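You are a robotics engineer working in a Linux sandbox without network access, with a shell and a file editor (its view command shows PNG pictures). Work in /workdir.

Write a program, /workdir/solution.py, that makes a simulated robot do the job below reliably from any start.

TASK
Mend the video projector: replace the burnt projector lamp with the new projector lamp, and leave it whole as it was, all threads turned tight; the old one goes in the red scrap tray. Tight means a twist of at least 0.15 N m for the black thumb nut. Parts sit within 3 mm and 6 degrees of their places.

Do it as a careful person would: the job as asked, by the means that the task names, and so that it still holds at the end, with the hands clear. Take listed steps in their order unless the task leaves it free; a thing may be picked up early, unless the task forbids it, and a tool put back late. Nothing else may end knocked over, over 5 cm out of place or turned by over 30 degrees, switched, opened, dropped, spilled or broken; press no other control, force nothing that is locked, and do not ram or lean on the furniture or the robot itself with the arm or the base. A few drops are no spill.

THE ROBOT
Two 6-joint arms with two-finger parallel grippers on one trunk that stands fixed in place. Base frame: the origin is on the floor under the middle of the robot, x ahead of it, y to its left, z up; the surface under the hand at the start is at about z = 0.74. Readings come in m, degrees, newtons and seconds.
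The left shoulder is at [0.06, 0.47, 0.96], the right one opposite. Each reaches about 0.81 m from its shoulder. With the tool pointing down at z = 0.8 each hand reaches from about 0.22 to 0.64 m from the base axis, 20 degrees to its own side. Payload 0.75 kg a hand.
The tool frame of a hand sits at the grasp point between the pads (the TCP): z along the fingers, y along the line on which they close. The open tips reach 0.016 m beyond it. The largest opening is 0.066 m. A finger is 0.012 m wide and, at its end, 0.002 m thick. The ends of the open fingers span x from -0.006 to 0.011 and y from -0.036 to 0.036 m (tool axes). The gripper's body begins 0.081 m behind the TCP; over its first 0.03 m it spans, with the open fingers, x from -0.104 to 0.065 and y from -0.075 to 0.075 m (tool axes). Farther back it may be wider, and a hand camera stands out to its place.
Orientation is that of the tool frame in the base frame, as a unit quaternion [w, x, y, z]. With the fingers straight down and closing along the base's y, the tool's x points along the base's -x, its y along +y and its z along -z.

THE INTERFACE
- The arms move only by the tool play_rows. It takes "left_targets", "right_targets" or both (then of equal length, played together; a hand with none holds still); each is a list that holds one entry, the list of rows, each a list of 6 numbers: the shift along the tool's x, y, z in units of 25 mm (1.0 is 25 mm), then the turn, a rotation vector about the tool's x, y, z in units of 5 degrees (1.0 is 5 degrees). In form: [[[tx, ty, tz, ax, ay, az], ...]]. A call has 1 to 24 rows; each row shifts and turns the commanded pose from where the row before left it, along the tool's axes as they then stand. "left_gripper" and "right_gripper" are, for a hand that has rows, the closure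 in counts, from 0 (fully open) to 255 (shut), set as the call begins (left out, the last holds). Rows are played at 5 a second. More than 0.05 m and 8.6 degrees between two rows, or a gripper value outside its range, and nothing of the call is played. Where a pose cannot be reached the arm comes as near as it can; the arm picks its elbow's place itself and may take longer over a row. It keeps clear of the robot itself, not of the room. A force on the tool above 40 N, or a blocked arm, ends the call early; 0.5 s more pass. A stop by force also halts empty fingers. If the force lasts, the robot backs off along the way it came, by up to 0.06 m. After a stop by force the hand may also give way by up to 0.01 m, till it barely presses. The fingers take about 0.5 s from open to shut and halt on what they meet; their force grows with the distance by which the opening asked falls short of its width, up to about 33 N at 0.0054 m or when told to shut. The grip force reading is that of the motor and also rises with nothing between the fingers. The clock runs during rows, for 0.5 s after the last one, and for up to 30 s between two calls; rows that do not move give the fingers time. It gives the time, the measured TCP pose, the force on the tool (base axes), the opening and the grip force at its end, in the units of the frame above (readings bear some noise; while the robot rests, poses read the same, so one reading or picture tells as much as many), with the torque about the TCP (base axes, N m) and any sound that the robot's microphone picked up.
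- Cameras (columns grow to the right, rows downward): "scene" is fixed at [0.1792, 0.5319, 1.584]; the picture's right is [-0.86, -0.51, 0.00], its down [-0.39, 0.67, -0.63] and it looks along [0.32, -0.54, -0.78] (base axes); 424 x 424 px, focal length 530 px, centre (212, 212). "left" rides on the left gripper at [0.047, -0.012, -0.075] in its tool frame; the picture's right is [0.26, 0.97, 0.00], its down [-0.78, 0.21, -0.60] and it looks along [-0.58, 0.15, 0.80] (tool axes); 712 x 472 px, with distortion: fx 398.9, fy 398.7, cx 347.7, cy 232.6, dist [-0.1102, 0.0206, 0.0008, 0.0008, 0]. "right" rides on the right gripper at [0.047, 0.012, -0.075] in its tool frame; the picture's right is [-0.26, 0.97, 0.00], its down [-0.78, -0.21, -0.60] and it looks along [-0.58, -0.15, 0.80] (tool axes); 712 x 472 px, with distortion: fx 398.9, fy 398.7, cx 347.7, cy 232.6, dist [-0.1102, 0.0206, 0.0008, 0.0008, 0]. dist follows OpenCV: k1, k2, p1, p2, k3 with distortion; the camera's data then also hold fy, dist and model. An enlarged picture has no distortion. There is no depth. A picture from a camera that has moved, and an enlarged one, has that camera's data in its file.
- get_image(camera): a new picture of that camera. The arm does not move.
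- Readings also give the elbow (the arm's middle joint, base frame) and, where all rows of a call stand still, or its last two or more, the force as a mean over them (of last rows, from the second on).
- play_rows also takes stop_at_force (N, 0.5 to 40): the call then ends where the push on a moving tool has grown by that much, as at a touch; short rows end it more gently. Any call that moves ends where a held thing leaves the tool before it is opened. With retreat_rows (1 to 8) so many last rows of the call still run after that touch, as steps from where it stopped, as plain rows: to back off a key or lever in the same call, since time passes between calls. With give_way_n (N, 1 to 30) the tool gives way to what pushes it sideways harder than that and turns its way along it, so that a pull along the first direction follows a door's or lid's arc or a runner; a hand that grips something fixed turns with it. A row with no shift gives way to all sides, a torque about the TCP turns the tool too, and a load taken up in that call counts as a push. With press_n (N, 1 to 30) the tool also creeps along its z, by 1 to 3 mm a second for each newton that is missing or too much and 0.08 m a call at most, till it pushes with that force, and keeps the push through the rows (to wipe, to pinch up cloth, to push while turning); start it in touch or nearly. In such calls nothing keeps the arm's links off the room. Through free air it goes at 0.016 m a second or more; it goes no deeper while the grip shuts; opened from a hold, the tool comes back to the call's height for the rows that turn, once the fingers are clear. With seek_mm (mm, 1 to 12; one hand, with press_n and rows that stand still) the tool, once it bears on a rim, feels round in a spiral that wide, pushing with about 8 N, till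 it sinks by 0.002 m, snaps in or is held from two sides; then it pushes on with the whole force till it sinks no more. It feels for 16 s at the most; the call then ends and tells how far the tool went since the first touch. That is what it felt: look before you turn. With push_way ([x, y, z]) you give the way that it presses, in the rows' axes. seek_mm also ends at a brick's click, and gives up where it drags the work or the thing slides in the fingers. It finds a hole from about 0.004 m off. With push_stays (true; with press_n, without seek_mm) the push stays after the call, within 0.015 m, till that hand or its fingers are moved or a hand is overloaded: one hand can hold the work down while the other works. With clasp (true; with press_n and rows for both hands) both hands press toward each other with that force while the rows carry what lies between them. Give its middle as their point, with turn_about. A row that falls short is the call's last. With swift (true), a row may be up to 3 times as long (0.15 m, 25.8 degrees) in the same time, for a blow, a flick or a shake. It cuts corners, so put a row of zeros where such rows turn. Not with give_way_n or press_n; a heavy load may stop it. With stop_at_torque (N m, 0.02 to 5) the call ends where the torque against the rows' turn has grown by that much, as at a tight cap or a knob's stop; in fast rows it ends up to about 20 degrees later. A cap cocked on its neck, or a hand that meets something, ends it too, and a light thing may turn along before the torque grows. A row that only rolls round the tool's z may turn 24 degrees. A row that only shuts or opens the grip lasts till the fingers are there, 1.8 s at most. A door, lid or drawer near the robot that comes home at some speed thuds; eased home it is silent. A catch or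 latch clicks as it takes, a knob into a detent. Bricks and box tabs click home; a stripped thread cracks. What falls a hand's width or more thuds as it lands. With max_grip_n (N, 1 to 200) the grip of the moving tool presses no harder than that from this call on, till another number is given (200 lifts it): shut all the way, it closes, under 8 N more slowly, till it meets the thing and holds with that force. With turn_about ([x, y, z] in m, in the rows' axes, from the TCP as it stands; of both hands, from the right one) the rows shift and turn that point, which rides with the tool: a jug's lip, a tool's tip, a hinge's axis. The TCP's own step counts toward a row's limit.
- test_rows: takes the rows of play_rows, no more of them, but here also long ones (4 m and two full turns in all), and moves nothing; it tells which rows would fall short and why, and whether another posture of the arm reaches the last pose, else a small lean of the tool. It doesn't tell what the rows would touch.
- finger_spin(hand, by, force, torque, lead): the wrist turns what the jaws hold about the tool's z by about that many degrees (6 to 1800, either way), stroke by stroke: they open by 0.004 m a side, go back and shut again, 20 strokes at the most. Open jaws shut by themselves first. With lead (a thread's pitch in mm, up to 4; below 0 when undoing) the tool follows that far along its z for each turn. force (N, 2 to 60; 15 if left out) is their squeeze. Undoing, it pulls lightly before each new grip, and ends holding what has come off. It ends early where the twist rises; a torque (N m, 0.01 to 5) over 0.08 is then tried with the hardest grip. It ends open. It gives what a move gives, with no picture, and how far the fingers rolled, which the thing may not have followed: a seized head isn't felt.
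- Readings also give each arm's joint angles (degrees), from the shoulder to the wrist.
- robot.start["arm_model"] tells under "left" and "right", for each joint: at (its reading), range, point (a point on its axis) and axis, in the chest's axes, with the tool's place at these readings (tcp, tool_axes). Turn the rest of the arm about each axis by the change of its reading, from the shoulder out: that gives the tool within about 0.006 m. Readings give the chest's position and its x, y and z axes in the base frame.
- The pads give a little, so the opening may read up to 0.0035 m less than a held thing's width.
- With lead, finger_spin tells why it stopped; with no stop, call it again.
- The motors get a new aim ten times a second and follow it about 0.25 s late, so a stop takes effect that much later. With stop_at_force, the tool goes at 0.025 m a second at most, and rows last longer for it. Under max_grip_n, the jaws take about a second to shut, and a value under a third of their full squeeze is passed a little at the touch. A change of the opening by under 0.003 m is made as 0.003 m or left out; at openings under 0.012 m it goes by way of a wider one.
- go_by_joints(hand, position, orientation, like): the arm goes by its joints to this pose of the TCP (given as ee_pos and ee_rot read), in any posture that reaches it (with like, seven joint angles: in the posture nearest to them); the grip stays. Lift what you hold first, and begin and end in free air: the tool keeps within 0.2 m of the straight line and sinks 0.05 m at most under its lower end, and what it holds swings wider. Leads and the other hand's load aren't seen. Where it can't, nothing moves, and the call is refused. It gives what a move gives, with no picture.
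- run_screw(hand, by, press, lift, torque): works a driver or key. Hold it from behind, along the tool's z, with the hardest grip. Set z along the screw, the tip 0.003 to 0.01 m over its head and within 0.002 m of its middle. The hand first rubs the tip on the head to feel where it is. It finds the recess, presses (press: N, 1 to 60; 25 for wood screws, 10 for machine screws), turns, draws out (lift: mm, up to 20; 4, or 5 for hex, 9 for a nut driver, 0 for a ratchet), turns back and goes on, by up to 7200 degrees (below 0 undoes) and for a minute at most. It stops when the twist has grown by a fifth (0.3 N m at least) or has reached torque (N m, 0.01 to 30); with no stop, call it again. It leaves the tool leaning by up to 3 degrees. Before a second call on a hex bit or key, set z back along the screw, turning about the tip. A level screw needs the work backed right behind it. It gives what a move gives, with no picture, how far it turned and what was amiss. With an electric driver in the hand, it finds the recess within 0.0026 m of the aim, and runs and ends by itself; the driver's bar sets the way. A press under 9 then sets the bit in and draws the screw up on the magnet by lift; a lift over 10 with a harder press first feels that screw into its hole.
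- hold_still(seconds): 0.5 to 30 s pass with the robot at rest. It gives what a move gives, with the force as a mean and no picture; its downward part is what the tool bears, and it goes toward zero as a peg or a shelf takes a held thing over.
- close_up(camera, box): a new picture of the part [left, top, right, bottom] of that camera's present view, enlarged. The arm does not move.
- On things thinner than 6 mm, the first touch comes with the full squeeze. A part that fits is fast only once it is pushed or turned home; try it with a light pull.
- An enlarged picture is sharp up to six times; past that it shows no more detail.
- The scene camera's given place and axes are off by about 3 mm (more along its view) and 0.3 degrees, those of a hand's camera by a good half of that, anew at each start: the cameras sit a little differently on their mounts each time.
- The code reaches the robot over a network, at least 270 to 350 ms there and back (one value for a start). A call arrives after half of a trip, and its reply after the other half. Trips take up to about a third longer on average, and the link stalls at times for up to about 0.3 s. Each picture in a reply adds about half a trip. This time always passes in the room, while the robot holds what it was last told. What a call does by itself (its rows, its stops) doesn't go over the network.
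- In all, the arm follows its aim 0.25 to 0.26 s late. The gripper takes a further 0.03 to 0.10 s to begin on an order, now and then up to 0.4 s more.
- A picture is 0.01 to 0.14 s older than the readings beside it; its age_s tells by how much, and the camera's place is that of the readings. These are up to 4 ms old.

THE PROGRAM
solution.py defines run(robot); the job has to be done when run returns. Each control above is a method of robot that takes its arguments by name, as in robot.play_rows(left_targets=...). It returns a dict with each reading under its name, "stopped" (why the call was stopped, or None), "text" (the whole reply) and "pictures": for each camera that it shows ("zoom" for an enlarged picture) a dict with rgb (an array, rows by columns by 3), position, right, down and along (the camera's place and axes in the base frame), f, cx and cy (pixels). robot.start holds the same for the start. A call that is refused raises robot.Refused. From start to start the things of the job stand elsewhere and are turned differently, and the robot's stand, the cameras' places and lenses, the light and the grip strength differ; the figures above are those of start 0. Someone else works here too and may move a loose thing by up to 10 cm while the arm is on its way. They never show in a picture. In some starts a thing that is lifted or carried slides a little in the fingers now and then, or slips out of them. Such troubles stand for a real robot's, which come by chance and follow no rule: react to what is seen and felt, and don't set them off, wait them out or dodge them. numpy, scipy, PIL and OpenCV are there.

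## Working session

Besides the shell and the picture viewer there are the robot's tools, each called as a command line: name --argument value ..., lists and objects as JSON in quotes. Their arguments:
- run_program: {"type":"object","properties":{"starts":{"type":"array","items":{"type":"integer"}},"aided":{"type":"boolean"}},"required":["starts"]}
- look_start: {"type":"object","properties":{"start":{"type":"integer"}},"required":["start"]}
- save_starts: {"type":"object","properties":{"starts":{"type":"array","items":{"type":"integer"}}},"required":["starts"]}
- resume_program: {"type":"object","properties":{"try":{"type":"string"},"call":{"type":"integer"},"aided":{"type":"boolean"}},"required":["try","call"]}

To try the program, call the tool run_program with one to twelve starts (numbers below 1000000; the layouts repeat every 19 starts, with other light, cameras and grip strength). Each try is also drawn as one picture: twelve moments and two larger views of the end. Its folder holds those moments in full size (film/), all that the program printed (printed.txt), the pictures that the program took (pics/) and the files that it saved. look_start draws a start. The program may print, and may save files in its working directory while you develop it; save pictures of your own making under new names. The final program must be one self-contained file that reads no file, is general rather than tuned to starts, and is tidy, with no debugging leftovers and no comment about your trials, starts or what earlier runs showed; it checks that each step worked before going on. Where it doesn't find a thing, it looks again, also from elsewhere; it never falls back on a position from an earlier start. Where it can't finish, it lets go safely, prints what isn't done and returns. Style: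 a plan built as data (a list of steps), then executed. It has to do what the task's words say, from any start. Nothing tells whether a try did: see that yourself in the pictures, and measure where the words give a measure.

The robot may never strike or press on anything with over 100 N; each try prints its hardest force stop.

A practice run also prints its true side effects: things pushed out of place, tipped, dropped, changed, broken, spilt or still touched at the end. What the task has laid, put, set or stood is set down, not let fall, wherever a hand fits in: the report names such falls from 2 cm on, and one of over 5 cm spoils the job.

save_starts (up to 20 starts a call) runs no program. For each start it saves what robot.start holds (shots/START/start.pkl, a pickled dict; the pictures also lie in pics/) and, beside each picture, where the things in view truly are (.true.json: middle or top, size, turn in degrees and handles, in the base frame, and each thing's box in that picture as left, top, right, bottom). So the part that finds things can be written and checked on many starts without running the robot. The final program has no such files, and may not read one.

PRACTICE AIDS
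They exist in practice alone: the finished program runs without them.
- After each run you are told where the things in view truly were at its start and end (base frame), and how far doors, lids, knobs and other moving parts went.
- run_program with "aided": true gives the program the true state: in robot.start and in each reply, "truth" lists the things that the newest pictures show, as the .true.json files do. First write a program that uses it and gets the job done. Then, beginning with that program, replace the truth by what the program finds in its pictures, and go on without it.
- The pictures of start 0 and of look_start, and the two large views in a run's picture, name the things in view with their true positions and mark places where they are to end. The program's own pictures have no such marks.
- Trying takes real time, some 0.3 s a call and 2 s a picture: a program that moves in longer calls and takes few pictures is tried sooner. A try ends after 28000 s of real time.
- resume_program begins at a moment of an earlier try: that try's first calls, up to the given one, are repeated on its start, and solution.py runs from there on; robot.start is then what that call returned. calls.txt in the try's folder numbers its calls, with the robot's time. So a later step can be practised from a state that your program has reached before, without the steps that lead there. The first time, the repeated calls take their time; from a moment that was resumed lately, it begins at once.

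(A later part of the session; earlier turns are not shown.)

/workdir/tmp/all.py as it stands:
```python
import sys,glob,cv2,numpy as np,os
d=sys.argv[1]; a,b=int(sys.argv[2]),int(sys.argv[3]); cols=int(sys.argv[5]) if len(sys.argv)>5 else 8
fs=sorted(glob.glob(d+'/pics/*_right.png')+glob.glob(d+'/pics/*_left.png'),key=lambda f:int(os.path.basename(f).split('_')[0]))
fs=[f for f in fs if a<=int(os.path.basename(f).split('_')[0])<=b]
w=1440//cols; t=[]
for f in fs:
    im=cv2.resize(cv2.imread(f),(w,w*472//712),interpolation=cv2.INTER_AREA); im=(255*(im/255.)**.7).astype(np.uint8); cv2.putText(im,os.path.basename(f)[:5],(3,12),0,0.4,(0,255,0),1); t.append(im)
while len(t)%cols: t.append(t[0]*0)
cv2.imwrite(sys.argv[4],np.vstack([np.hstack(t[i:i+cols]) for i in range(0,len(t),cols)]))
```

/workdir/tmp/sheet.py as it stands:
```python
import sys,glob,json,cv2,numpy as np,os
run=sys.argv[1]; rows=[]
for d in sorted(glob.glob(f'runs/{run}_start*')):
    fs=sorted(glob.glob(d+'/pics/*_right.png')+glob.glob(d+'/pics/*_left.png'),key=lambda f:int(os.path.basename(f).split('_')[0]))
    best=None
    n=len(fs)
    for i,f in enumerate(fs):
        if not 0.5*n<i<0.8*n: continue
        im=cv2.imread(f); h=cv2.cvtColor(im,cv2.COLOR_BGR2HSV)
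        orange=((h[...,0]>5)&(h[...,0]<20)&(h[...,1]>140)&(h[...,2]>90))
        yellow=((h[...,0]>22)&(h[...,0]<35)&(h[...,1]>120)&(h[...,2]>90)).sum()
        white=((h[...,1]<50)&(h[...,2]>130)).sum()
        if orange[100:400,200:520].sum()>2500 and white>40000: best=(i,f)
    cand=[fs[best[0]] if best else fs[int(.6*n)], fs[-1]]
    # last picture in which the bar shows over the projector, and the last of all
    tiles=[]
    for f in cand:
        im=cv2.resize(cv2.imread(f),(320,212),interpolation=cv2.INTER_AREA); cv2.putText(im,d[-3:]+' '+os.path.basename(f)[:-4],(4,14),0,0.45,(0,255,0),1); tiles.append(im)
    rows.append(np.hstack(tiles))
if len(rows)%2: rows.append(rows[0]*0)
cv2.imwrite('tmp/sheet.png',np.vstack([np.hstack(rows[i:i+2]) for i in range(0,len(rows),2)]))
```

View /workdir/tmp/a362.png

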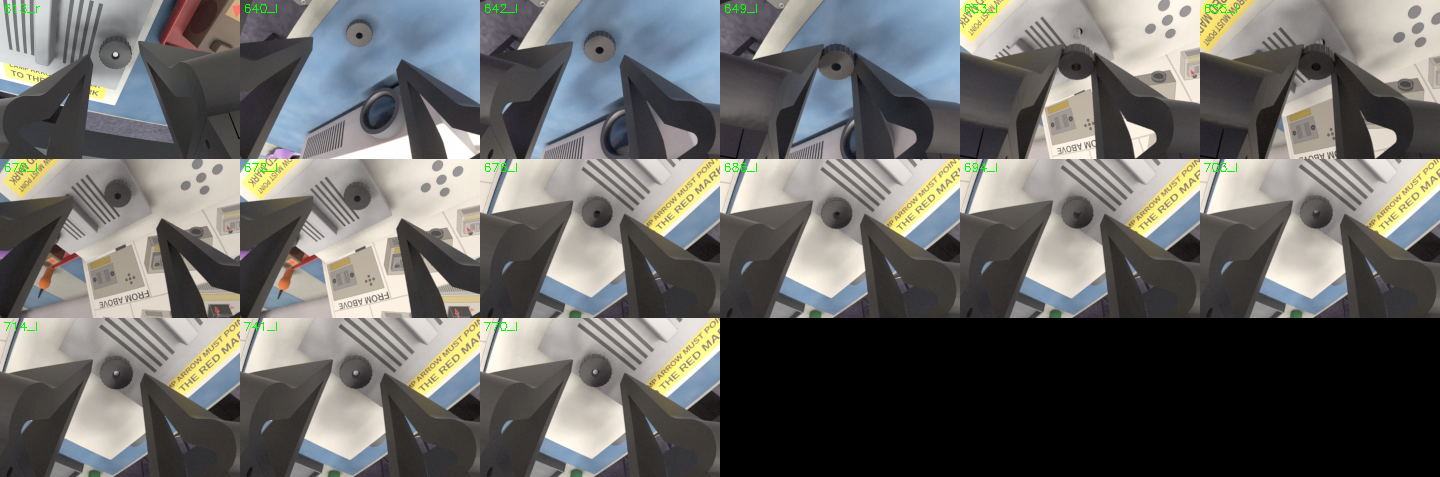

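View /workdir/tmp/a364.png

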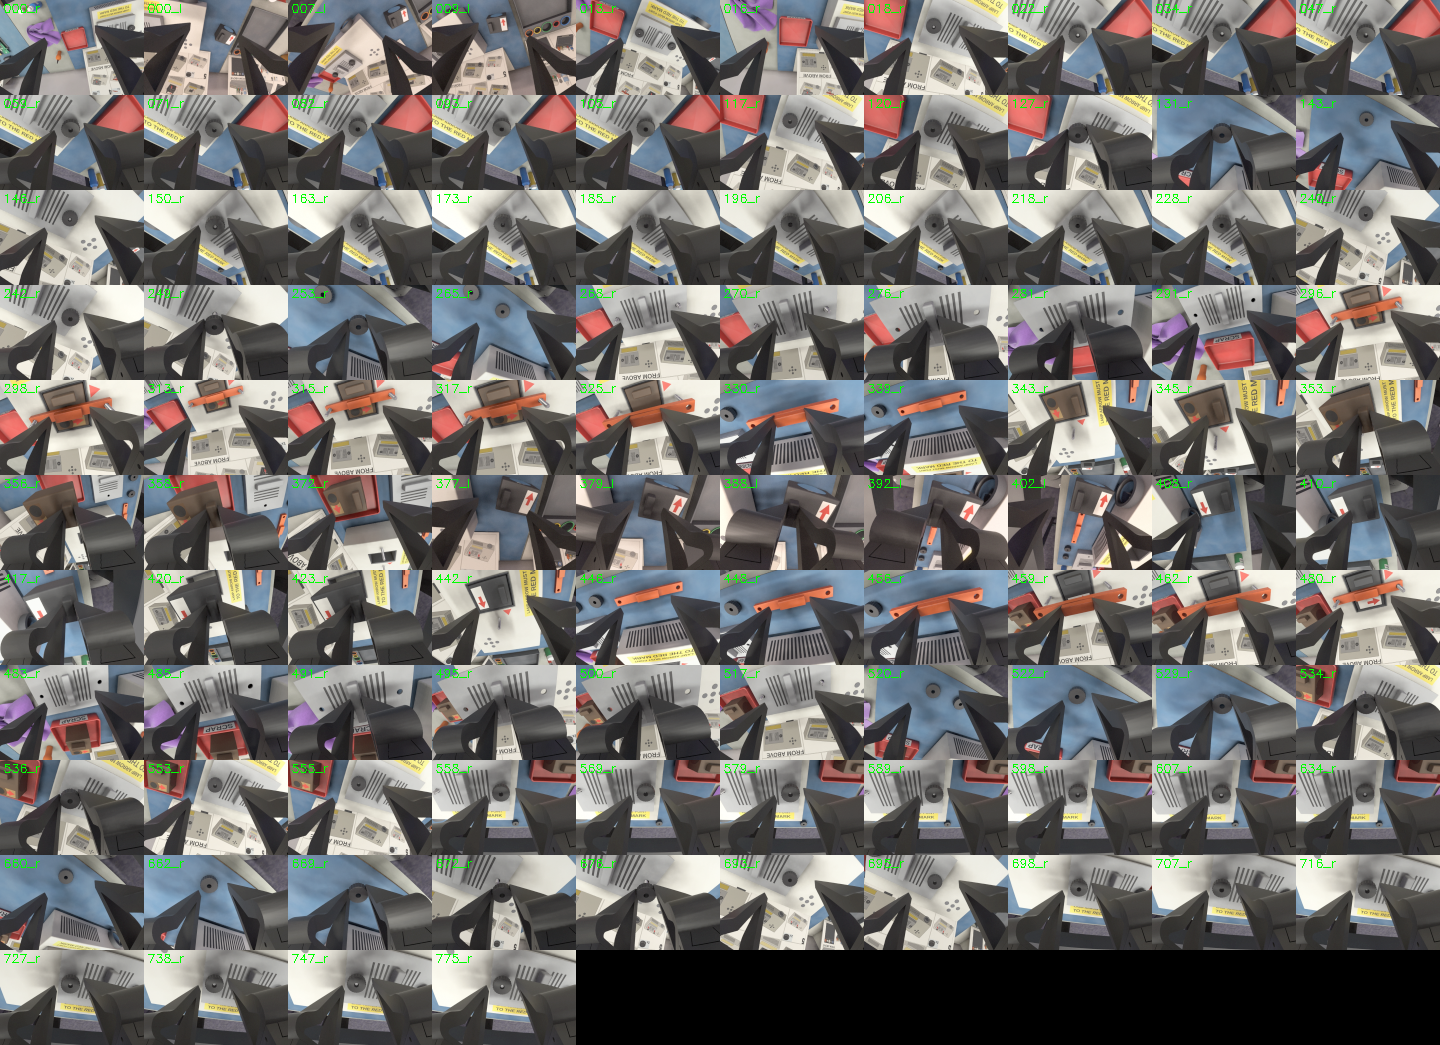

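run_program --starts '[367,368,369,370,371,372,373,374,375]'

```text
start 367: the program ran to its end; ended at 1306 s after 746 calls; force stops 0; side effects: none; picture: runs/039_start367/film.png
truly, at the start (base frame, m): new projector lamp middle [0.593, 0.176, 0.786], turned -108.0 degrees; grey lamp cover middle [0.497, -0.135, 0.848], turned -90.0 degrees; black thumb nut middle [0.497, -0.079, 0.858], turned -90.0 degrees; black thumb nut middle [0.497, -0.191, 0.858], turned -90.0 degrees; red scrap tray top [0.547, -0.325, 0.756], turned 90.0 degrees; video projector middle [0.489, -0.08, 0.807], turned -90.0 degrees; green polish jar middle [0.322, 0.262, 0.769], turned -90.0 degrees; red screen brush middle [0.318, 0.322, 0.785], turned -90.0 degrees; blue job board middle [0.557, -0.09, 0.746], turned -90.0 degrees; blue screen spray middle [0.322, -0.44, 0.795], turned -90.0 degrees; red scrap tray middle [0.547, -0.325, 0.766], turned -90.0 degrees; yellow swab tube middle [0.318, -0.498, 0.78], turned -90.0 degrees; screen care caddy middle [0.502, 0.335, 0.755], turned -90.0 degrees; purple screen cloth middle [0.463, -0.5, 0.759], its own corners [[0.395, -0.41, 0.759], [0.468, -0.492, 0.741], [0.516, -0.546, 0.741], [0.491, -0.397, 0.74]], 24% lying open; projector leaflet middle [0.732, -0.09, 0.885], turned -90.0 degrees; orange dust blower middle [0.632, -0.455, 0.792], turned -90.0 degrees
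truly, at the end (base frame, m): new projector lamp middle [0.492, -0.137, 0.812], turned -92.0 degrees; orange retaining bar middle [0.492, -0.137, 0.839], turned -92.0 degrees; grey lamp cover middle [0.492, -0.137, 0.848], turned -91.0 degrees; black thumb nut middle [0.493, -0.082, 0.858], turned -108.0 degrees; black thumb nut middle [0.49, -0.194, 0.858], turned -21.0 degrees; burnt projector lamp middle [0.548, -0.324, 0.79], turned -89.0 degrees; blue screen spray middle [0.322, -0.44, 0.795], turned -90.0 degrees; yellow swab tube middle [0.318, -0.498, 0.78], turned -90.0 degrees; red screen brush middle [0.318, 0.322, 0.785], turned -90.0 degrees; purple screen cloth middle [0.463, -0.5, 0.759], its own corners [[0.395, -0.41, 0.759], [0.468, -0.492, 0.741], [0.516, -0.546, 0.741], [0.491, -0.397, 0.74]], 24% lying open; grey replacement remote middle [0.387, 0.555, 0.749], turned 2.0 degrees; screen care caddy middle [0.502, 0.335, 0.755], turned -90.0 degrees; red scrap tray middle [0.547, -0.325, 0.766], turned -90.0 degrees; red tape gun middle [0.461, 0.66, 0.769], turned 0.0 degrees; orange dust blower middle [0.632, -0.455, 0.792], turned -90.0 degrees
The right nut is tight, with a twist of 0.29 N m.
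The left nut is tight, with a twist of 0.29 N m.
The lamp is replaced and the projector is whole again.

start 368: the program ran to its end; ended at 1272 s after 713 calls; force stops 0; side effects: none; picture: runs/039_start368/film.png
truly, at the start (base frame, m): new projector lamp middle [0.439, 0.115, 0.786], turned -14.0 degrees; grey lamp cover middle [0.447, -0.135, 0.848], turned -90.0 degrees; black thumb nut middle [0.447, -0.079, 0.858], turned -90.0 degrees; black thumb nut middle [0.447, -0.191, 0.858], turned -90.0 degrees; red scrap tray top [0.497, -0.325, 0.756], turned 90.0 degrees; blue screen spray middle [0.272, -0.44, 0.795], turned -90.0 degrees; video projector middle [0.439, -0.08, 0.807], turned -90.0 degrees; red scrap tray middle [0.497, -0.325, 0.766], turned -90.0 degrees; yellow swab tube middle [0.268, -0.498, 0.78], turned -90.0 degrees; purple screen cloth middle [0.413, -0.5, 0.759], its own corners [[0.345, -0.41, 0.759], [0.418, -0.492, 0.741], [0.466, -0.546, 0.741], [0.441, -0.397, 0.74]], 24% lying open; green polish jar middle [0.272, 0.262, 0.769], turned -90.0 degrees; blue job board middle [0.507, -0.09, 0.746], turned -90.0 degrees; orange dust blower middle [0.582, -0.455, 0.792], turned -90.0 degrees; red screen brush middle [0.268, 0.322, 0.785], turned -90.0 degrees; projector leaflet middle [0.682, -0.09, 0.885], turned -90.0 degrees
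truly, at the end (base frame, m): new projector lamp middle [0.446, -0.136, 0.812], turned -90.0 degrees; orange retaining bar middle [0.447, -0.136, 0.839], turned -90.0 degrees; grey lamp cover middle [0.447, -0.135, 0.848], turned -90.0 degrees; black thumb nut middle [0.446, -0.08, 0.858], turned -62.0 degrees; black thumb nut middle [0.446, -0.192, 0.858], turned -37.0 degrees; burnt projector lamp middle [0.497, -0.327, 0.79], turned -91.0 degrees; blue screen spray middle [0.272, -0.44, 0.795], turned -90.0 degrees; yellow swab tube middle [0.268, -0.498, 0.78], turned -90.0 degrees; purple screen cloth middle [0.413, -0.5, 0.759], its own corners [[0.345, -0.41, 0.759], [0.418, -0.492, 0.741], [0.466, -0.546, 0.741], [0.441, -0.397, 0.74]], 24% lying open; green polish jar middle [0.272, 0.262, 0.769], turned -90.0 degrees; red scrap tray middle [0.497, -0.325, 0.766], turned -90.0 degrees; screen care caddy middle [0.452, 0.335, 0.755], turned -90.0 degrees; orange dust blower middle [0.582, -0.455, 0.792], turned -90.0 degrees; caddy leaflet middle [0.697, 0.44, 0.873], turned -90.0 degrees; video projector middle [0.438, -0.081, 0.807], turned -90.0 degrees
The right nut is tight, with a twist of 0.33 N m.
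The left nut is tight, with a twist of 0.43 N m.
The lamp is replaced and the projector is whole again.

start 369: the program ran to its end; ended at 1282 s after 734 calls; force stops 0; side effects: none; picture: runs/039_start369/film.png
truly, at the start (base frame, m): new projector lamp middle [0.492, 0.266, 0.786], turned -53.0 degrees; grey lamp cover middle [0.447, -0.035, 0.848], turned -90.0 degrees; black thumb nut middle [0.447, 0.021, 0.858], turned -90.0 degrees; black thumb nut middle [0.447, -0.091, 0.858], turned -90.0 degrees; red scrap tray top [0.497, -0.225, 0.756], turned 90.0 degrees; video projector middle [0.439, 0.02, 0.807], turned -90.0 degrees; blue job board middle [0.507, 0.01, 0.746], turned -90.0 degrees; green polish jar middle [0.272, 0.362, 0.769], turned -90.0 degrees; blue screen spray middle [0.272, -0.34, 0.795], turned -90.0 degrees; red screen brush middle [0.268, 0.422, 0.785], turned -90.0 degrees; yellow swab tube middle [0.268, -0.398, 0.78], turned -90.0 degrees; red scrap tray middle [0.497, -0.225, 0.766], turned -90.0 degrees; projector leaflet middle [0.682, 0.01, 0.885], turned -90.0 degrees; purple screen cloth middle [0.413, -0.4, 0.759], its own corners [[0.345, -0.31, 0.759], [0.418, -0.392, 0.741], [0.466, -0.446, 0.741], [0.441, -0.297, 0.74]], 24% lying open; screen care caddy middle [0.452, 0.435, 0.755], turned -90.0 degrees
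truly, at the end (base frame, m): grey lamp cover middle [0.446, -0.034, 0.848], turned -90.0 degrees; black thumb nut middle [0.447, 0.021, 0.858], turned -118.0 degrees; black thumb nut middle [0.447, -0.091, 0.858], turned -61.0 degrees; burnt projector lamp middle [0.497, -0.224, 0.79], turned -89.0 degrees; yellow swab tube middle [0.268, -0.398, 0.78], turned -90.0 degrees; blue screen spray middle [0.272, -0.34, 0.795], turned -90.0 degrees; green polish jar middle [0.272, 0.362, 0.769], turned -90.0 degrees; purple screen cloth middle [0.413, -0.4, 0.759], its own corners [[0.345, -0.31, 0.759], [0.418, -0.392, 0.741], [0.466, -0.446, 0.741], [0.441, -0.297, 0.74]], 24% lying open; screen care caddy middle [0.452, 0.435, 0.755], turned -90.0 degrees; orange dust blower middle [0.582, -0.355, 0.792], turned -90.0 degrees; red scrap tray middle [0.497, -0.225, 0.766], turned -90.0 degrees; caddy leaflet middle [0.697, 0.54, 0.873], turned -90.0 degrees
Trouble: the right arm was stopped in row 8 (right hand): the held thing left the tool; the commanded pose is now the measured one.
The right nut is tight, with a twist of 0.36 N m.
The left nut is tight, with a twist of 0.33 N m.
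The lamp is replaced and the projector is whole again.

start 370: the program ran to its end; ended at 1245 s after 715 calls; force stops 0; side effects: none; picture: runs/039_start370/film.png
truly, at the start (base frame, m): new projector lamp middle [0.435, 0.315, 0.786], turned -26.0 degrees; grey lamp cover middle [0.447, 0.015, 0.848], turned -90.0 degrees; black thumb nut middle [0.447, 0.071, 0.858], turned -90.0 degrees; black thumb nut middle [0.447, -0.041, 0.858], turned -90.0 degrees; red scrap tray top [0.497, -0.175, 0.756], turned 90.0 degrees; video projector middle [0.439, 0.07, 0.807], turned -90.0 degrees; blue screen spray middle [0.272, -0.29, 0.795], turned -90.0 degrees; green polish jar middle [0.272, 0.412, 0.769], turned -90.0 degrees; yellow swab tube middle [0.268, -0.348, 0.78], turned -90.0 degrees; blue job board middle [0.507, 0.06, 0.746], turned -90.0 degrees; red scrap tray middle [0.497, -0.175, 0.766], turned -90.0 degrees; red screen brush middle [0.268, 0.472, 0.785], turned -90.0 degrees; purple screen cloth middle [0.413, -0.35, 0.759], its own corners [[0.345, -0.26, 0.759], [0.418, -0.342, 0.741], [0.466, -0.396, 0.741], [0.441, -0.247, 0.74]], 24% lying open; projector leaflet middle [0.682, 0.06, 0.885], turned -90.0 degrees
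truly, at the end (base frame, m): grey lamp cover middle [0.447, 0.016, 0.848], turned -91.0 degrees; black thumb nut middle [0.447, 0.071, 0.858], turned -47.0 degrees; black thumb nut middle [0.447, -0.041, 0.858], turned -95.0 degrees; burnt projector lamp middle [0.501, -0.169, 0.79], turned -87.0 degrees; red scrap tray top [0.497, -0.175, 0.756], turned 90.0 degrees; red screen brush middle [0.268, 0.472, 0.785], turned -90.0 degrees; yellow swab tube middle [0.268, -0.348, 0.78], turned -90.0 degrees; green polish jar middle [0.272, 0.412, 0.769], turned -90.0 degrees; blue screen spray middle [0.272, -0.29, 0.795], turned -90.0 degrees; purple screen cloth middle [0.413, -0.35, 0.759], its own corners [[0.345, -0.26, 0.759], [0.418, -0.342, 0.741], [0.466, -0.396, 0.741], [0.441, -0.247, 0.74]], 24% lying open; screen care caddy middle [0.452, 0.485, 0.755], turned -90.0 degrees; orange dust blower middle [0.582, -0.305, 0.792], turned -90.0 degrees; grey replacement remote middle [0.337, 0.705, 0.749], turned 2.0 degrees; red scrap tray middle [0.497, -0.175, 0.766], turned -90.0 degrees; video projector middle [0.439, 0.07, 0.807], turned -90.0 degrees
The right nut is tight, with a twist of 0.37 N m.
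The left nut is tight, with a twist of 0.21 N m.
The lamp is replaced and the projector is whole again.

start 371: the program ran to its end; ended at 1303 s after 753 calls; force stops 0; side effects: none; picture: runs/039_start371/film.png
truly, at the start (base frame, m): new projector lamp middle [0.442, 0.266, 0.786], turned 80.0 degrees; grey lamp cover middle [0.447, -0.035, 0.848], turned -90.0 degrees; black thumb nut middle [0.447, 0.021, 0.858], turned -90.0 degrees; black thumb nut middle [0.447, -0.091, 0.858], turned -90.0 degrees; red scrap tray top [0.497, -0.225, 0.756], turned 90.0 degrees; blue screen spray middle [0.272, -0.34, 0.795], turned -90.0 degrees; video projector middle [0.439, 0.02, 0.807], turned -90.0 degrees; red scrap tray middle [0.497, -0.225, 0.766], turned -90.0 degrees; yellow swab tube middle [0.268, -0.398, 0.78], turned -90.0 degrees; purple screen cloth middle [0.413, -0.4, 0.759], its own corners [[0.345, -0.31, 0.759], [0.418, -0.392, 0.741], [0.466, -0.446, 0.741], [0.441, -0.297, 0.74]], 24% lying open; blue job board middle [0.507, 0.01, 0.746], turned -90.0 degrees; green polish jar middle [0.272, 0.362, 0.769], turned -90.0 degrees; orange dust blower middle [0.582, -0.355, 0.792], turned -90.0 degrees; red screen brush middle [0.268, 0.422, 0.785], turned -90.0 degrees; projector leaflet middle [0.682, 0.01, 0.885], turned -90.0 degrees
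truly, at the end (base frame, m): grey lamp cover middle [0.446, -0.036, 0.848], turned -91.0 degrees; black thumb nut middle [0.446, 0.021, 0.858], turned -113.0 degrees; black thumb nut middle [0.446, -0.091, 0.858], turned -44.0 degrees; burnt projector lamp middle [0.497, -0.224, 0.79], turned -91.0 degrees; red screen brush middle [0.268, 0.422, 0.785], turned -90.0 degrees; yellow swab tube middle [0.268, -0.398, 0.78], turned -90.0 degrees; blue screen spray middle [0.272, -0.34, 0.795], turned -90.0 degrees; green polish jar middle [0.272, 0.362, 0.769], turned -90.0 degrees; purple screen cloth middle [0.413, -0.4, 0.759], its own corners [[0.345, -0.31, 0.759], [0.418, -0.392, 0.741], [0.466, -0.446, 0.741], [0.441, -0.297, 0.74]], 24% lying open; screen care caddy middle [0.452, 0.435, 0.755], turned -90.0 degrees; orange dust blower middle [0.582, -0.355, 0.792], turned -90.0 degrees; red scrap tray middle [0.497, -0.225, 0.766], turned -90.0 degrees; caddy leaflet middle [0.697, 0.54, 0.873], turned -90.0 degrees
The right nut is tight, with a twist of 0.21 N m.
The left nut is tight, with a twist of 0.32 N m.
The lamp is replaced and the projector is whole again.

start 372: the program ran to its end; ended at 1326 s after 759 calls; force stops 0; side effects: none; picture: runs/039_start372/film.png
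truly, at the start (base frame, m): new projector lamp middle [0.56, 0.323, 0.786], turned 7.0 degrees; grey lamp cover middle [0.447, 0.015, 0.848], turned -90.0 degrees; black thumb nut middle [0.447, 0.071, 0.858], turned -90.0 degrees; black thumb nut middle [0.447, -0.041, 0.858], turned -90.0 degrees; red scrap tray top [0.497, -0.175, 0.756], turned 90.0 degrees; video projector middle [0.439, 0.07, 0.807], turned -90.0 degrees; blue screen spray middle [0.272, -0.29, 0.795], turned -90.0 degrees; red scrap tray middle [0.497, -0.175, 0.766], turned -90.0 degrees; yellow swab tube middle [0.268, -0.348, 0.78], turned -90.0 degrees; blue job board middle [0.507, 0.06, 0.746], turned -90.0 degrees; green polish jar middle [0.272, 0.412, 0.769], turned -90.0 degrees; purple screen cloth middle [0.413, -0.35, 0.759], its own corners [[0.345, -0.259, 0.759], [0.418, -0.341, 0.741], [0.466, -0.395, 0.741], [0.441, -0.247, 0.74]], 24% lying open; red screen brush middle [0.268, 0.472, 0.785], turned -90.0 degrees; projector leaflet middle [0.682, 0.06, 0.885], turned -90.0 degrees; orange dust blower middle [0.582, -0.305, 0.792], turned -90.0 degrees; screen care caddy middle [0.452, 0.485, 0.755], turned -90.0 degrees
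truly, at the end (base frame, m): grey lamp cover middle [0.445, 0.014, 0.848], turned -90.0 degrees; black thumb nut middle [0.446, 0.07, 0.858], turned -57.0 degrees; black thumb nut middle [0.445, -0.042, 0.858], turned -102.0 degrees; burnt projector lamp middle [0.489, -0.172, 0.79], turned -89.0 degrees; red screen brush middle [0.268, 0.472, 0.785], turned -90.0 degrees; green polish jar middle [0.272, 0.412, 0.769], turned -90.0 degrees; yellow swab tube middle [0.268, -0.348, 0.78], turned -90.0 degrees; blue screen spray middle [0.272, -0.29, 0.795], turned -90.0 degrees; purple screen cloth middle [0.413, -0.35, 0.759], its own corners [[0.345, -0.259, 0.759], [0.418, -0.341, 0.741], [0.466, -0.395, 0.741], [0.441, -0.247, 0.74]], 24% lying open; screen care caddy middle [0.452, 0.485, 0.755], turned -90.0 degrees; orange dust blower middle [0.582, -0.305, 0.792], turned -90.0 degrees; grey replacement remote middle [0.337, 0.705, 0.749], turned 2.0 degrees; red scrap tray middle [0.497, -0.175, 0.766], turned -90.0 degrees; video projector middle [0.438, 0.069, 0.807], turned -91.0 degrees; caddy leaflet middle [0.696, 0.59, 0.873], turned -90.0 degrees
The right nut is tight, with a twist of 0.27 N m.
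The left nut is tight, with a twist of 0.33 N m.
The lamp is replaced and the projector is whole again.

start 373: the program ran to its end; ended at 1322 s after 736 calls; force stops 0; side effects: none; picture: runs/039_start373/film.png
truly, at the start (base frame, m): new projector lamp middle [0.429, 0.324, 0.786], turned -175.0 degrees; grey lamp cover middle [0.447, 0.015, 0.848], turned -90.0 degrees; black thumb nut middle [0.447, 0.071, 0.858], turned -90.0 degrees; black thumb nut middle [0.447, -0.041, 0.858], turned -90.0 degrees; red scrap tray top [0.497, -0.175, 0.756], turned 90.0 degrees; blue screen spray middle [0.272, -0.29, 0.795], turned -90.0 degrees; red scrap tray middle [0.497, -0.175, 0.766], turned -90.0 degrees; video projector middle [0.439, 0.07, 0.807], turned -90.0 degrees; yellow swab tube middle [0.268, -0.348, 0.78], turned -90.0 degrees; purple screen cloth middle [0.413, -0.35, 0.759], its own corners [[0.345, -0.26, 0.759], [0.418, -0.342, 0.741], [0.466, -0.396, 0.741], [0.441, -0.247, 0.74]], 24% lying open; blue job board middle [0.507, 0.06, 0.746], turned -90.0 degrees; orange dust blower middle [0.582, -0.305, 0.792], turned -90.0 degrees; green polish jar middle [0.272, 0.412, 0.769], turned -90.0 degrees; projector leaflet middle [0.682, 0.06, 0.885], turned -90.0 degrees; red screen brush middle [0.268, 0.472, 0.785], turned -90.0 degrees
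truly, at the end (base frame, m): grey lamp cover middle [0.444, 0.015, 0.848], turned -92.0 degrees; black thumb nut middle [0.445, 0.07, 0.858], turned -51.0 degrees; burnt projector lamp middle [0.498, -0.178, 0.79], turned -90.0 degrees; yellow swab tube middle [0.268, -0.348, 0.78], turned -90.0 degrees; red screen brush middle [0.268, 0.472, 0.785], turned -90.0 degrees; green polish jar middle [0.272, 0.412, 0.769], turned -90.0 degrees; blue screen spray middle [0.272, -0.29, 0.795], turned -90.0 degrees; purple screen cloth middle [0.413, -0.35, 0.759], its own corners [[0.345, -0.26, 0.759], [0.418, -0.342, 0.741], [0.466, -0.396, 0.741], [0.441, -0.247, 0.74]], 24% lying open; screen care caddy middle [0.452, 0.485, 0.755], turned -90.0 degrees; orange dust blower middle [0.582, -0.305, 0.792], turned -90.0 degrees; red scrap tray middle [0.497, -0.175, 0.766], turned -90.0 degrees; grey replacement remote middle [0.337, 0.705, 0.749], turned 2.0 degrees; video projector middle [0.437, 0.069, 0.807], turned -91.0 degrees
The right nut is tight, with a twist of 0.29 N m.
The left nut is tight, with a twist of 0.28 N m.
The lamp is replaced and the projector is whole again.

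start 374: the program ran to its end; ended at 1263 s after 756 calls; force stops 0; side effects: none; picture: runs/039_start374/film.png
truly, at the start (base frame, m): new projector lamp middle [0.465, 0.137, 0.786], turned -155.0 degrees; grey lamp cover middle [0.447, -0.135, 0.848], turned -90.0 degrees; black thumb nut middle [0.447, -0.079, 0.858], turned -90.0 degrees; black thumb nut middle [0.447, -0.191, 0.858], turned -90.0 degrees; red scrap tray top [0.497, -0.325, 0.756], turned 90.0 degrees; video projector middle [0.439, -0.08, 0.807], turned -90.0 degrees; green polish jar middle [0.272, 0.262, 0.769], turned -90.0 degrees; red screen brush middle [0.268, 0.322, 0.785], turned -90.0 degrees; blue job board middle [0.507, -0.09, 0.746], turned -90.0 degrees; screen care caddy middle [0.452, 0.335, 0.755], turned -90.0 degrees; projector leaflet middle [0.682, -0.09, 0.885], turned -90.0 degrees; blue screen spray middle [0.272, -0.44, 0.795], turned -90.0 degrees; red scrap tray middle [0.497, -0.325, 0.766], turned -90.0 degrees
truly, at the end (base frame, m): new projector lamp middle [0.445, -0.135, 0.812], turned -90.0 degrees; grey lamp cover middle [0.445, -0.135, 0.848], turned -90.0 degrees; black thumb nut middle [0.445, -0.192, 0.858], turned -38.0 degrees; burnt projector lamp middle [0.497, -0.328, 0.79], turned -91.0 degrees; blue screen spray middle [0.272, -0.44, 0.795], turned -90.0 degrees; yellow swab tube middle [0.268, -0.498, 0.78], turned -90.0 degrees; red screen brush middle [0.268, 0.322, 0.785], turned -90.0 degrees; purple screen cloth middle [0.413, -0.5, 0.759], its own corners [[0.345, -0.41, 0.759], [0.418, -0.492, 0.741], [0.466, -0.546, 0.741], [0.441, -0.397, 0.74]], 24% lying open; green polish jar middle [0.272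, 0.262, 0.769], turned -90.0 degrees; grey replacement remote middle [0.337, 0.555, 0.749], turned 2.0 degrees; screen care caddy middle [0.452, 0.335, 0.755], turned -90.0 degrees; red scrap tray middle [0.497, -0.325, 0.766], turned -90.0 degrees; orange dust blower middle [0.582, -0.455, 0.792], turned -90.0 degrees; red tape gun middle [0.411, 0.66, 0.769], turned 0.0 degrees; caddy leaflet middle [0.697, 0.44, 0.873], turned -90.0 degrees; video projector middle [0.438, -0.081, 0.807], turned -90.0 degrees
The right nut is tight, with a twist of 0.31 N m.
The left nut is tight, with a twist of 0.31 N m.
The lamp is replaced and the projector is whole again.

start 375: the program ran to its end; ended at 1408 s after 788 calls; force stops 0; side effects: none; picture: runs/039_start375/film.png
truly, at the start (base frame, m): new projector lamp middle [0.416, 0.234, 0.786], turned 123.0 degrees; grey lamp cover middle [0.447, -0.035, 0.848], turned -90.0 degrees; black thumb nut middle [0.447, 0.021, 0.858], turned -90.0 degrees; black thumb nut middle [0.447, -0.091, 0.858], turned -90.0 degrees; red scrap tray top [0.497, -0.225, 0.756], turned 90.0 degrees; video projector middle [0.439, 0.02, 0.807], turned -90.0 degrees; blue screen spray middle [0.272, -0.34, 0.795], turned -90.0 degrees; red scrap tray middle [0.497, -0.225, 0.766], turned -90.0 degrees; blue job board middle [0.507, 0.01, 0.746], turned -90.0 degrees; yellow swab tube middle [0.268, -0.398, 0.78], turned -90.0 degrees; purple screen cloth middle [0.413, -0.4, 0.759], its own corners [[0.345, -0.309, 0.759], [0.418, -0.391, 0.741], [0.466, -0.445, 0.741], [0.441, -0.297, 0.74]], 24% lying open; projector leaflet middle [0.682, 0.01, 0.885], turned -90.0 degrees; green polish jar middle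 [0.272, 0.362, 0.769], turned -90.0 degrees; orange dust blower middle [0.582, -0.355, 0.792], turned -90.0 degrees
truly, at the end (base frame, m): grey lamp cover middle [0.444, -0.037, 0.848], turned -91.0 degrees; black thumb nut middle [0.444, 0.02, 0.858], turned -105.0 degrees; black thumb nut middle [0.442, -0.092, 0.858], turned -61.0 degrees; burnt projector lamp middle [0.501, -0.229, 0.79], turned -92.0 degrees; yellow swab tube middle [0.268, -0.398, 0.78], turned -90.0 degrees; blue screen spray middle [0.272, -0.34, 0.795], turned -90.0 degrees; green polish jar middle [0.272, 0.362, 0.769], turned -90.0 degrees; purple screen cloth middle [0.413, -0.4, 0.759], its own corners [[0.345, -0.309, 0.759], [0.418, -0.391, 0.741], [0.466, -0.445, 0.741], [0.441, -0.297, 0.74]], 24% lying open; screen care caddy middle [0.452, 0.435, 0.755], turned -90.0 degrees; orange dust blower middle [0.582, -0.355, 0.792], turned -90.0 degrees; red scrap tray middle [0.497, -0.225, 0.766], turned -90.0 degrees; caddy leaflet middle [0.696, 0.54, 0.873], turned -90.0 degrees
Trouble: the left arm was stopped in row 6 (left hand): the held thing left the tool; the commanded pose is now the measured one.
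Trouble: the left arm was stopped in row 6 (left hand): the held thing left the tool; the commanded pose is now the measured one.
The right nut is tight, with a twist of 0.25 N m.
The left nut is tight, with a twist of 0.22 N m.
The lamp is replaced and the projector is whole again.
```

```bash
cd /workdir && python3 tmp/sheet.py 039; python3 tmp/all.py runs/039_start369 0 900 tmp/a369.png 10; python3 tmp/all.py runs/039_start375 0 900 tmp/a375.png 10; cmp solution.py tmp/final_v038.py && echo same
```

```text
same
```

View /workdir/tmp/sheet.png

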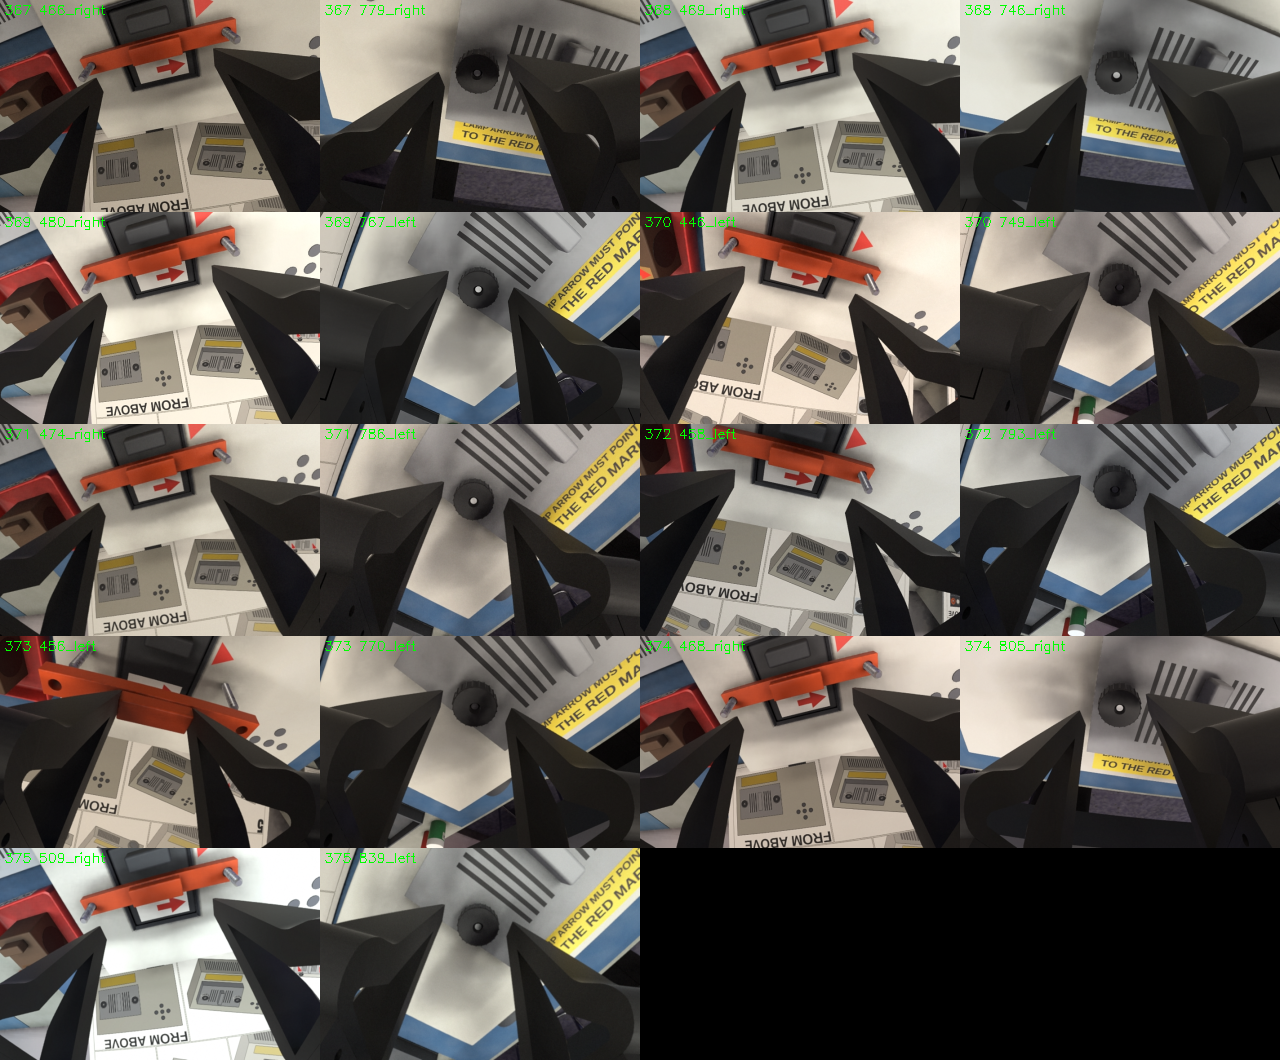

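View /workdir/tmp/a369.png

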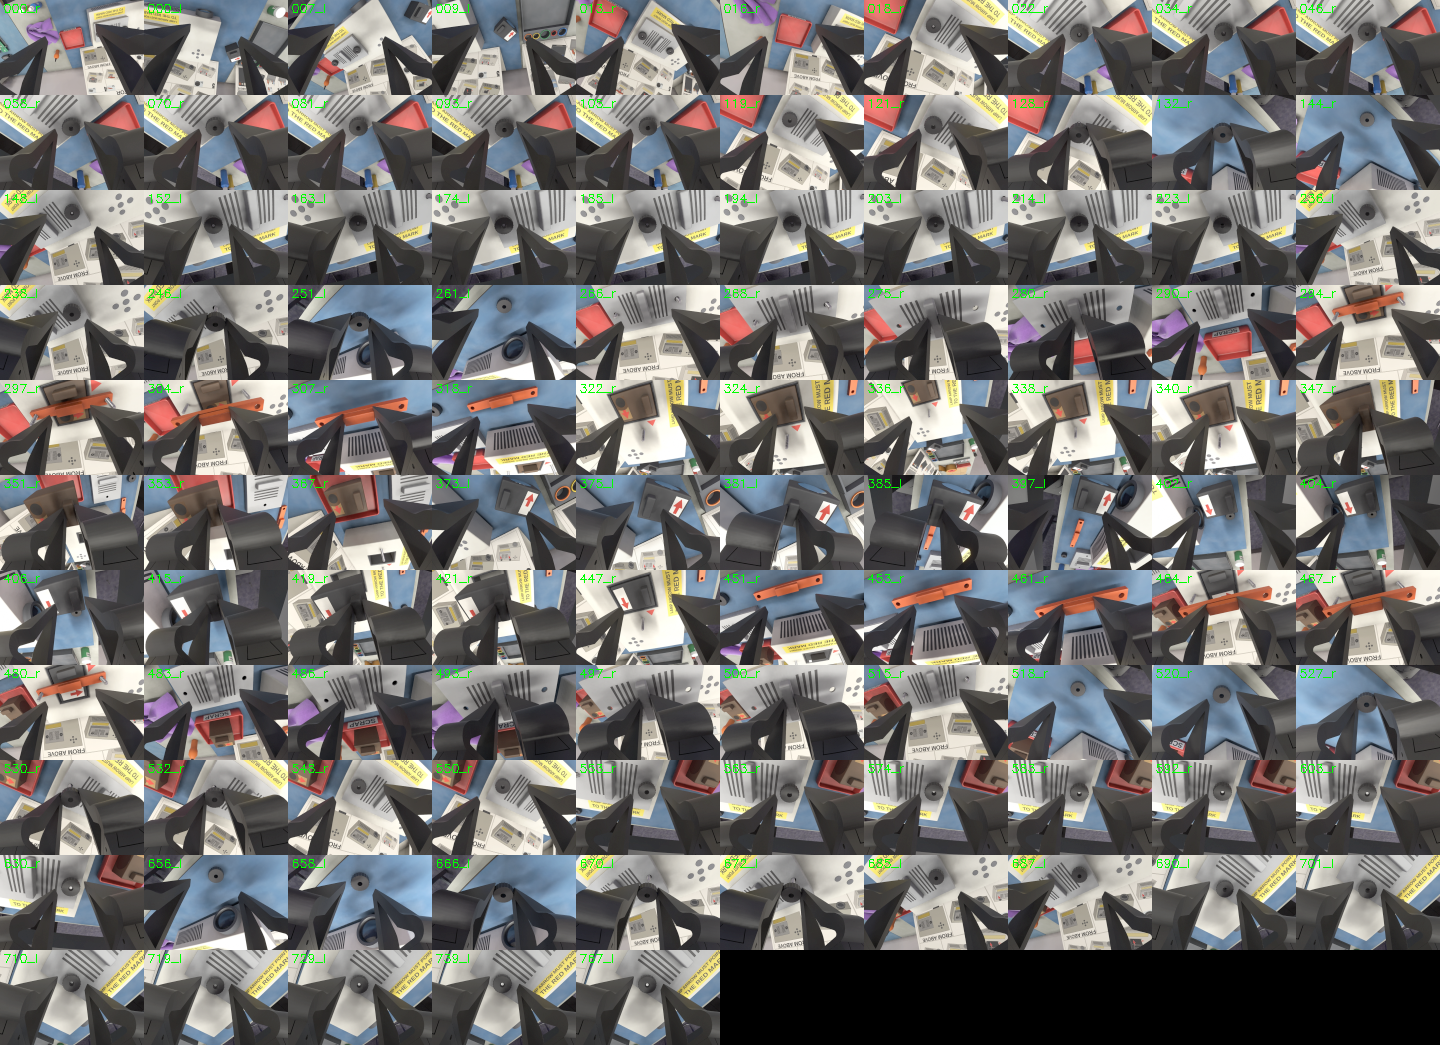

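View /workdir/tmp/a375.png

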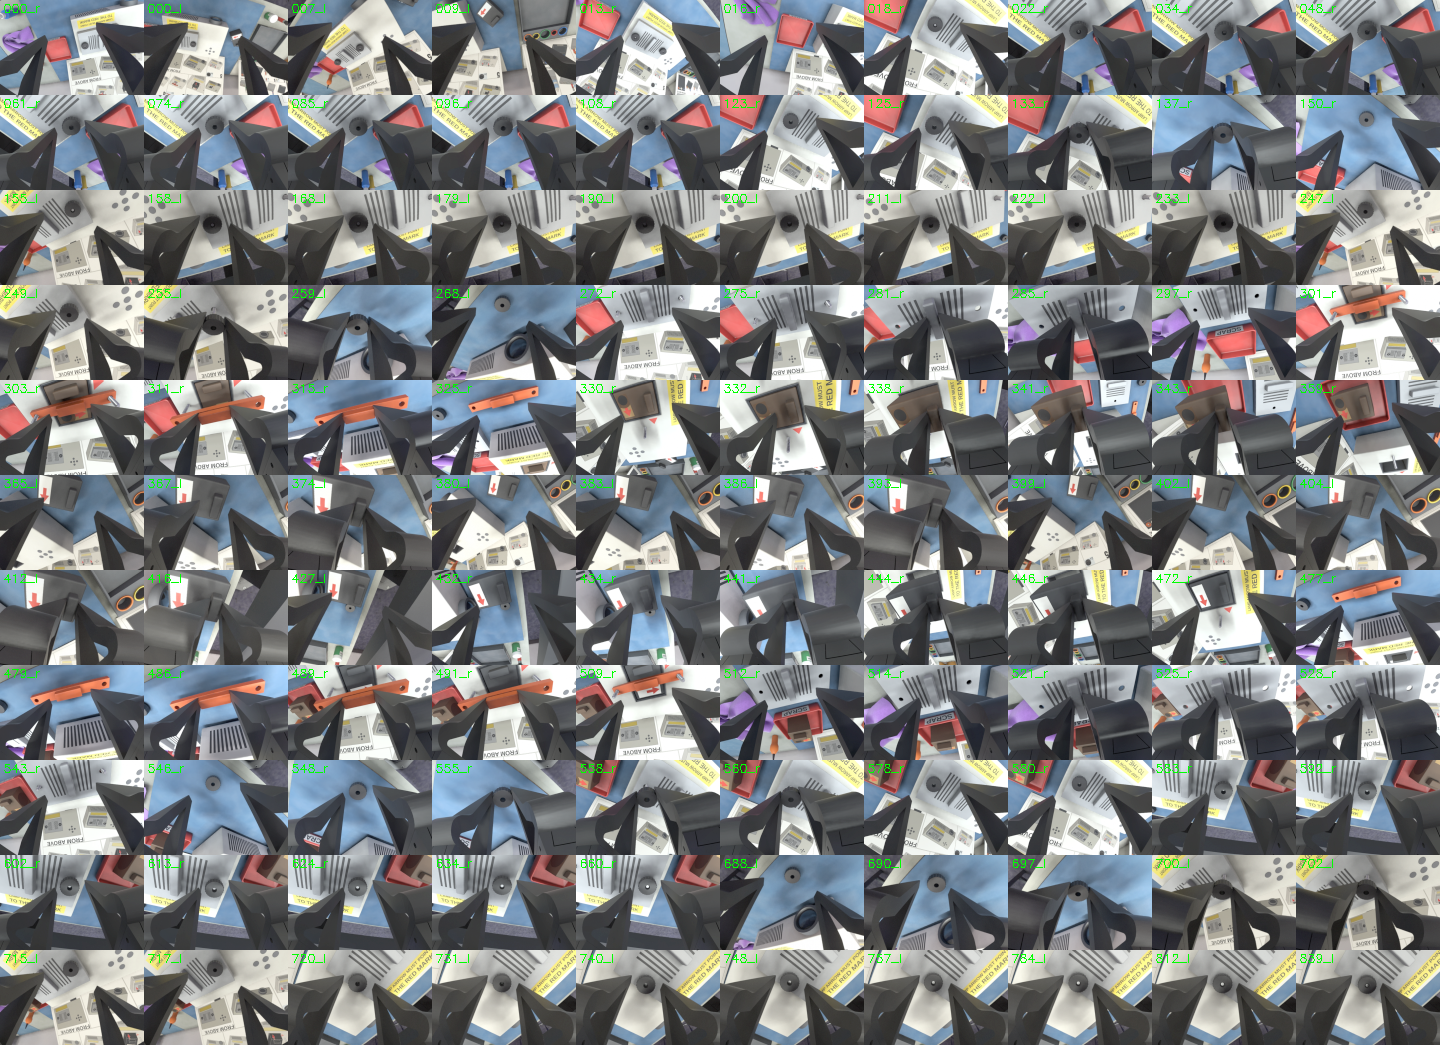

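```bash
cd /workdir && python3 tmp/all.py runs/039_start373 430 680 tmp/a373.png 6
```

```text
(no output)
```

View /workdir/tmp/a373.png

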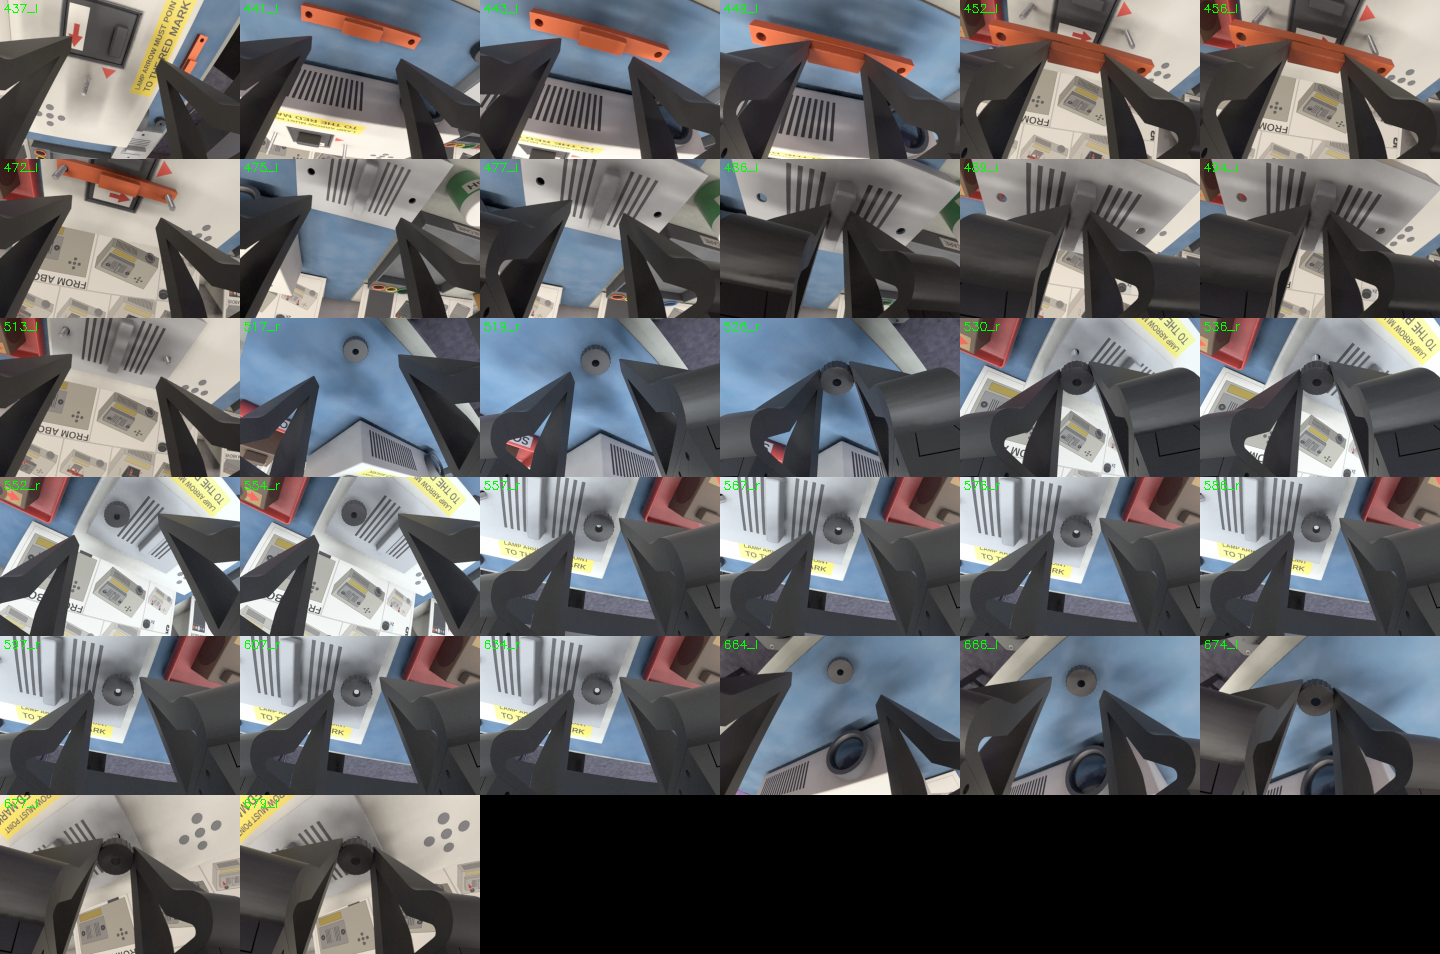

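```bash
cd /workdir && cmp solution.py runs/039_start375/solution.py && cmp solution.py runs/038_start357/solution.py && echo "tested file"; grep -nE "open\(|pickle|truth|imwrite|imread|np\.load|import " solution.py; grep -n "#" solution.py | grep -v -- "-----"
```

```text
tested file
6:from itertools import product
8:import cv2
9:import numpy as np
10:from scipy.spatial import ConvexHull
11:from scipy.spatial.transform import Rotation
```

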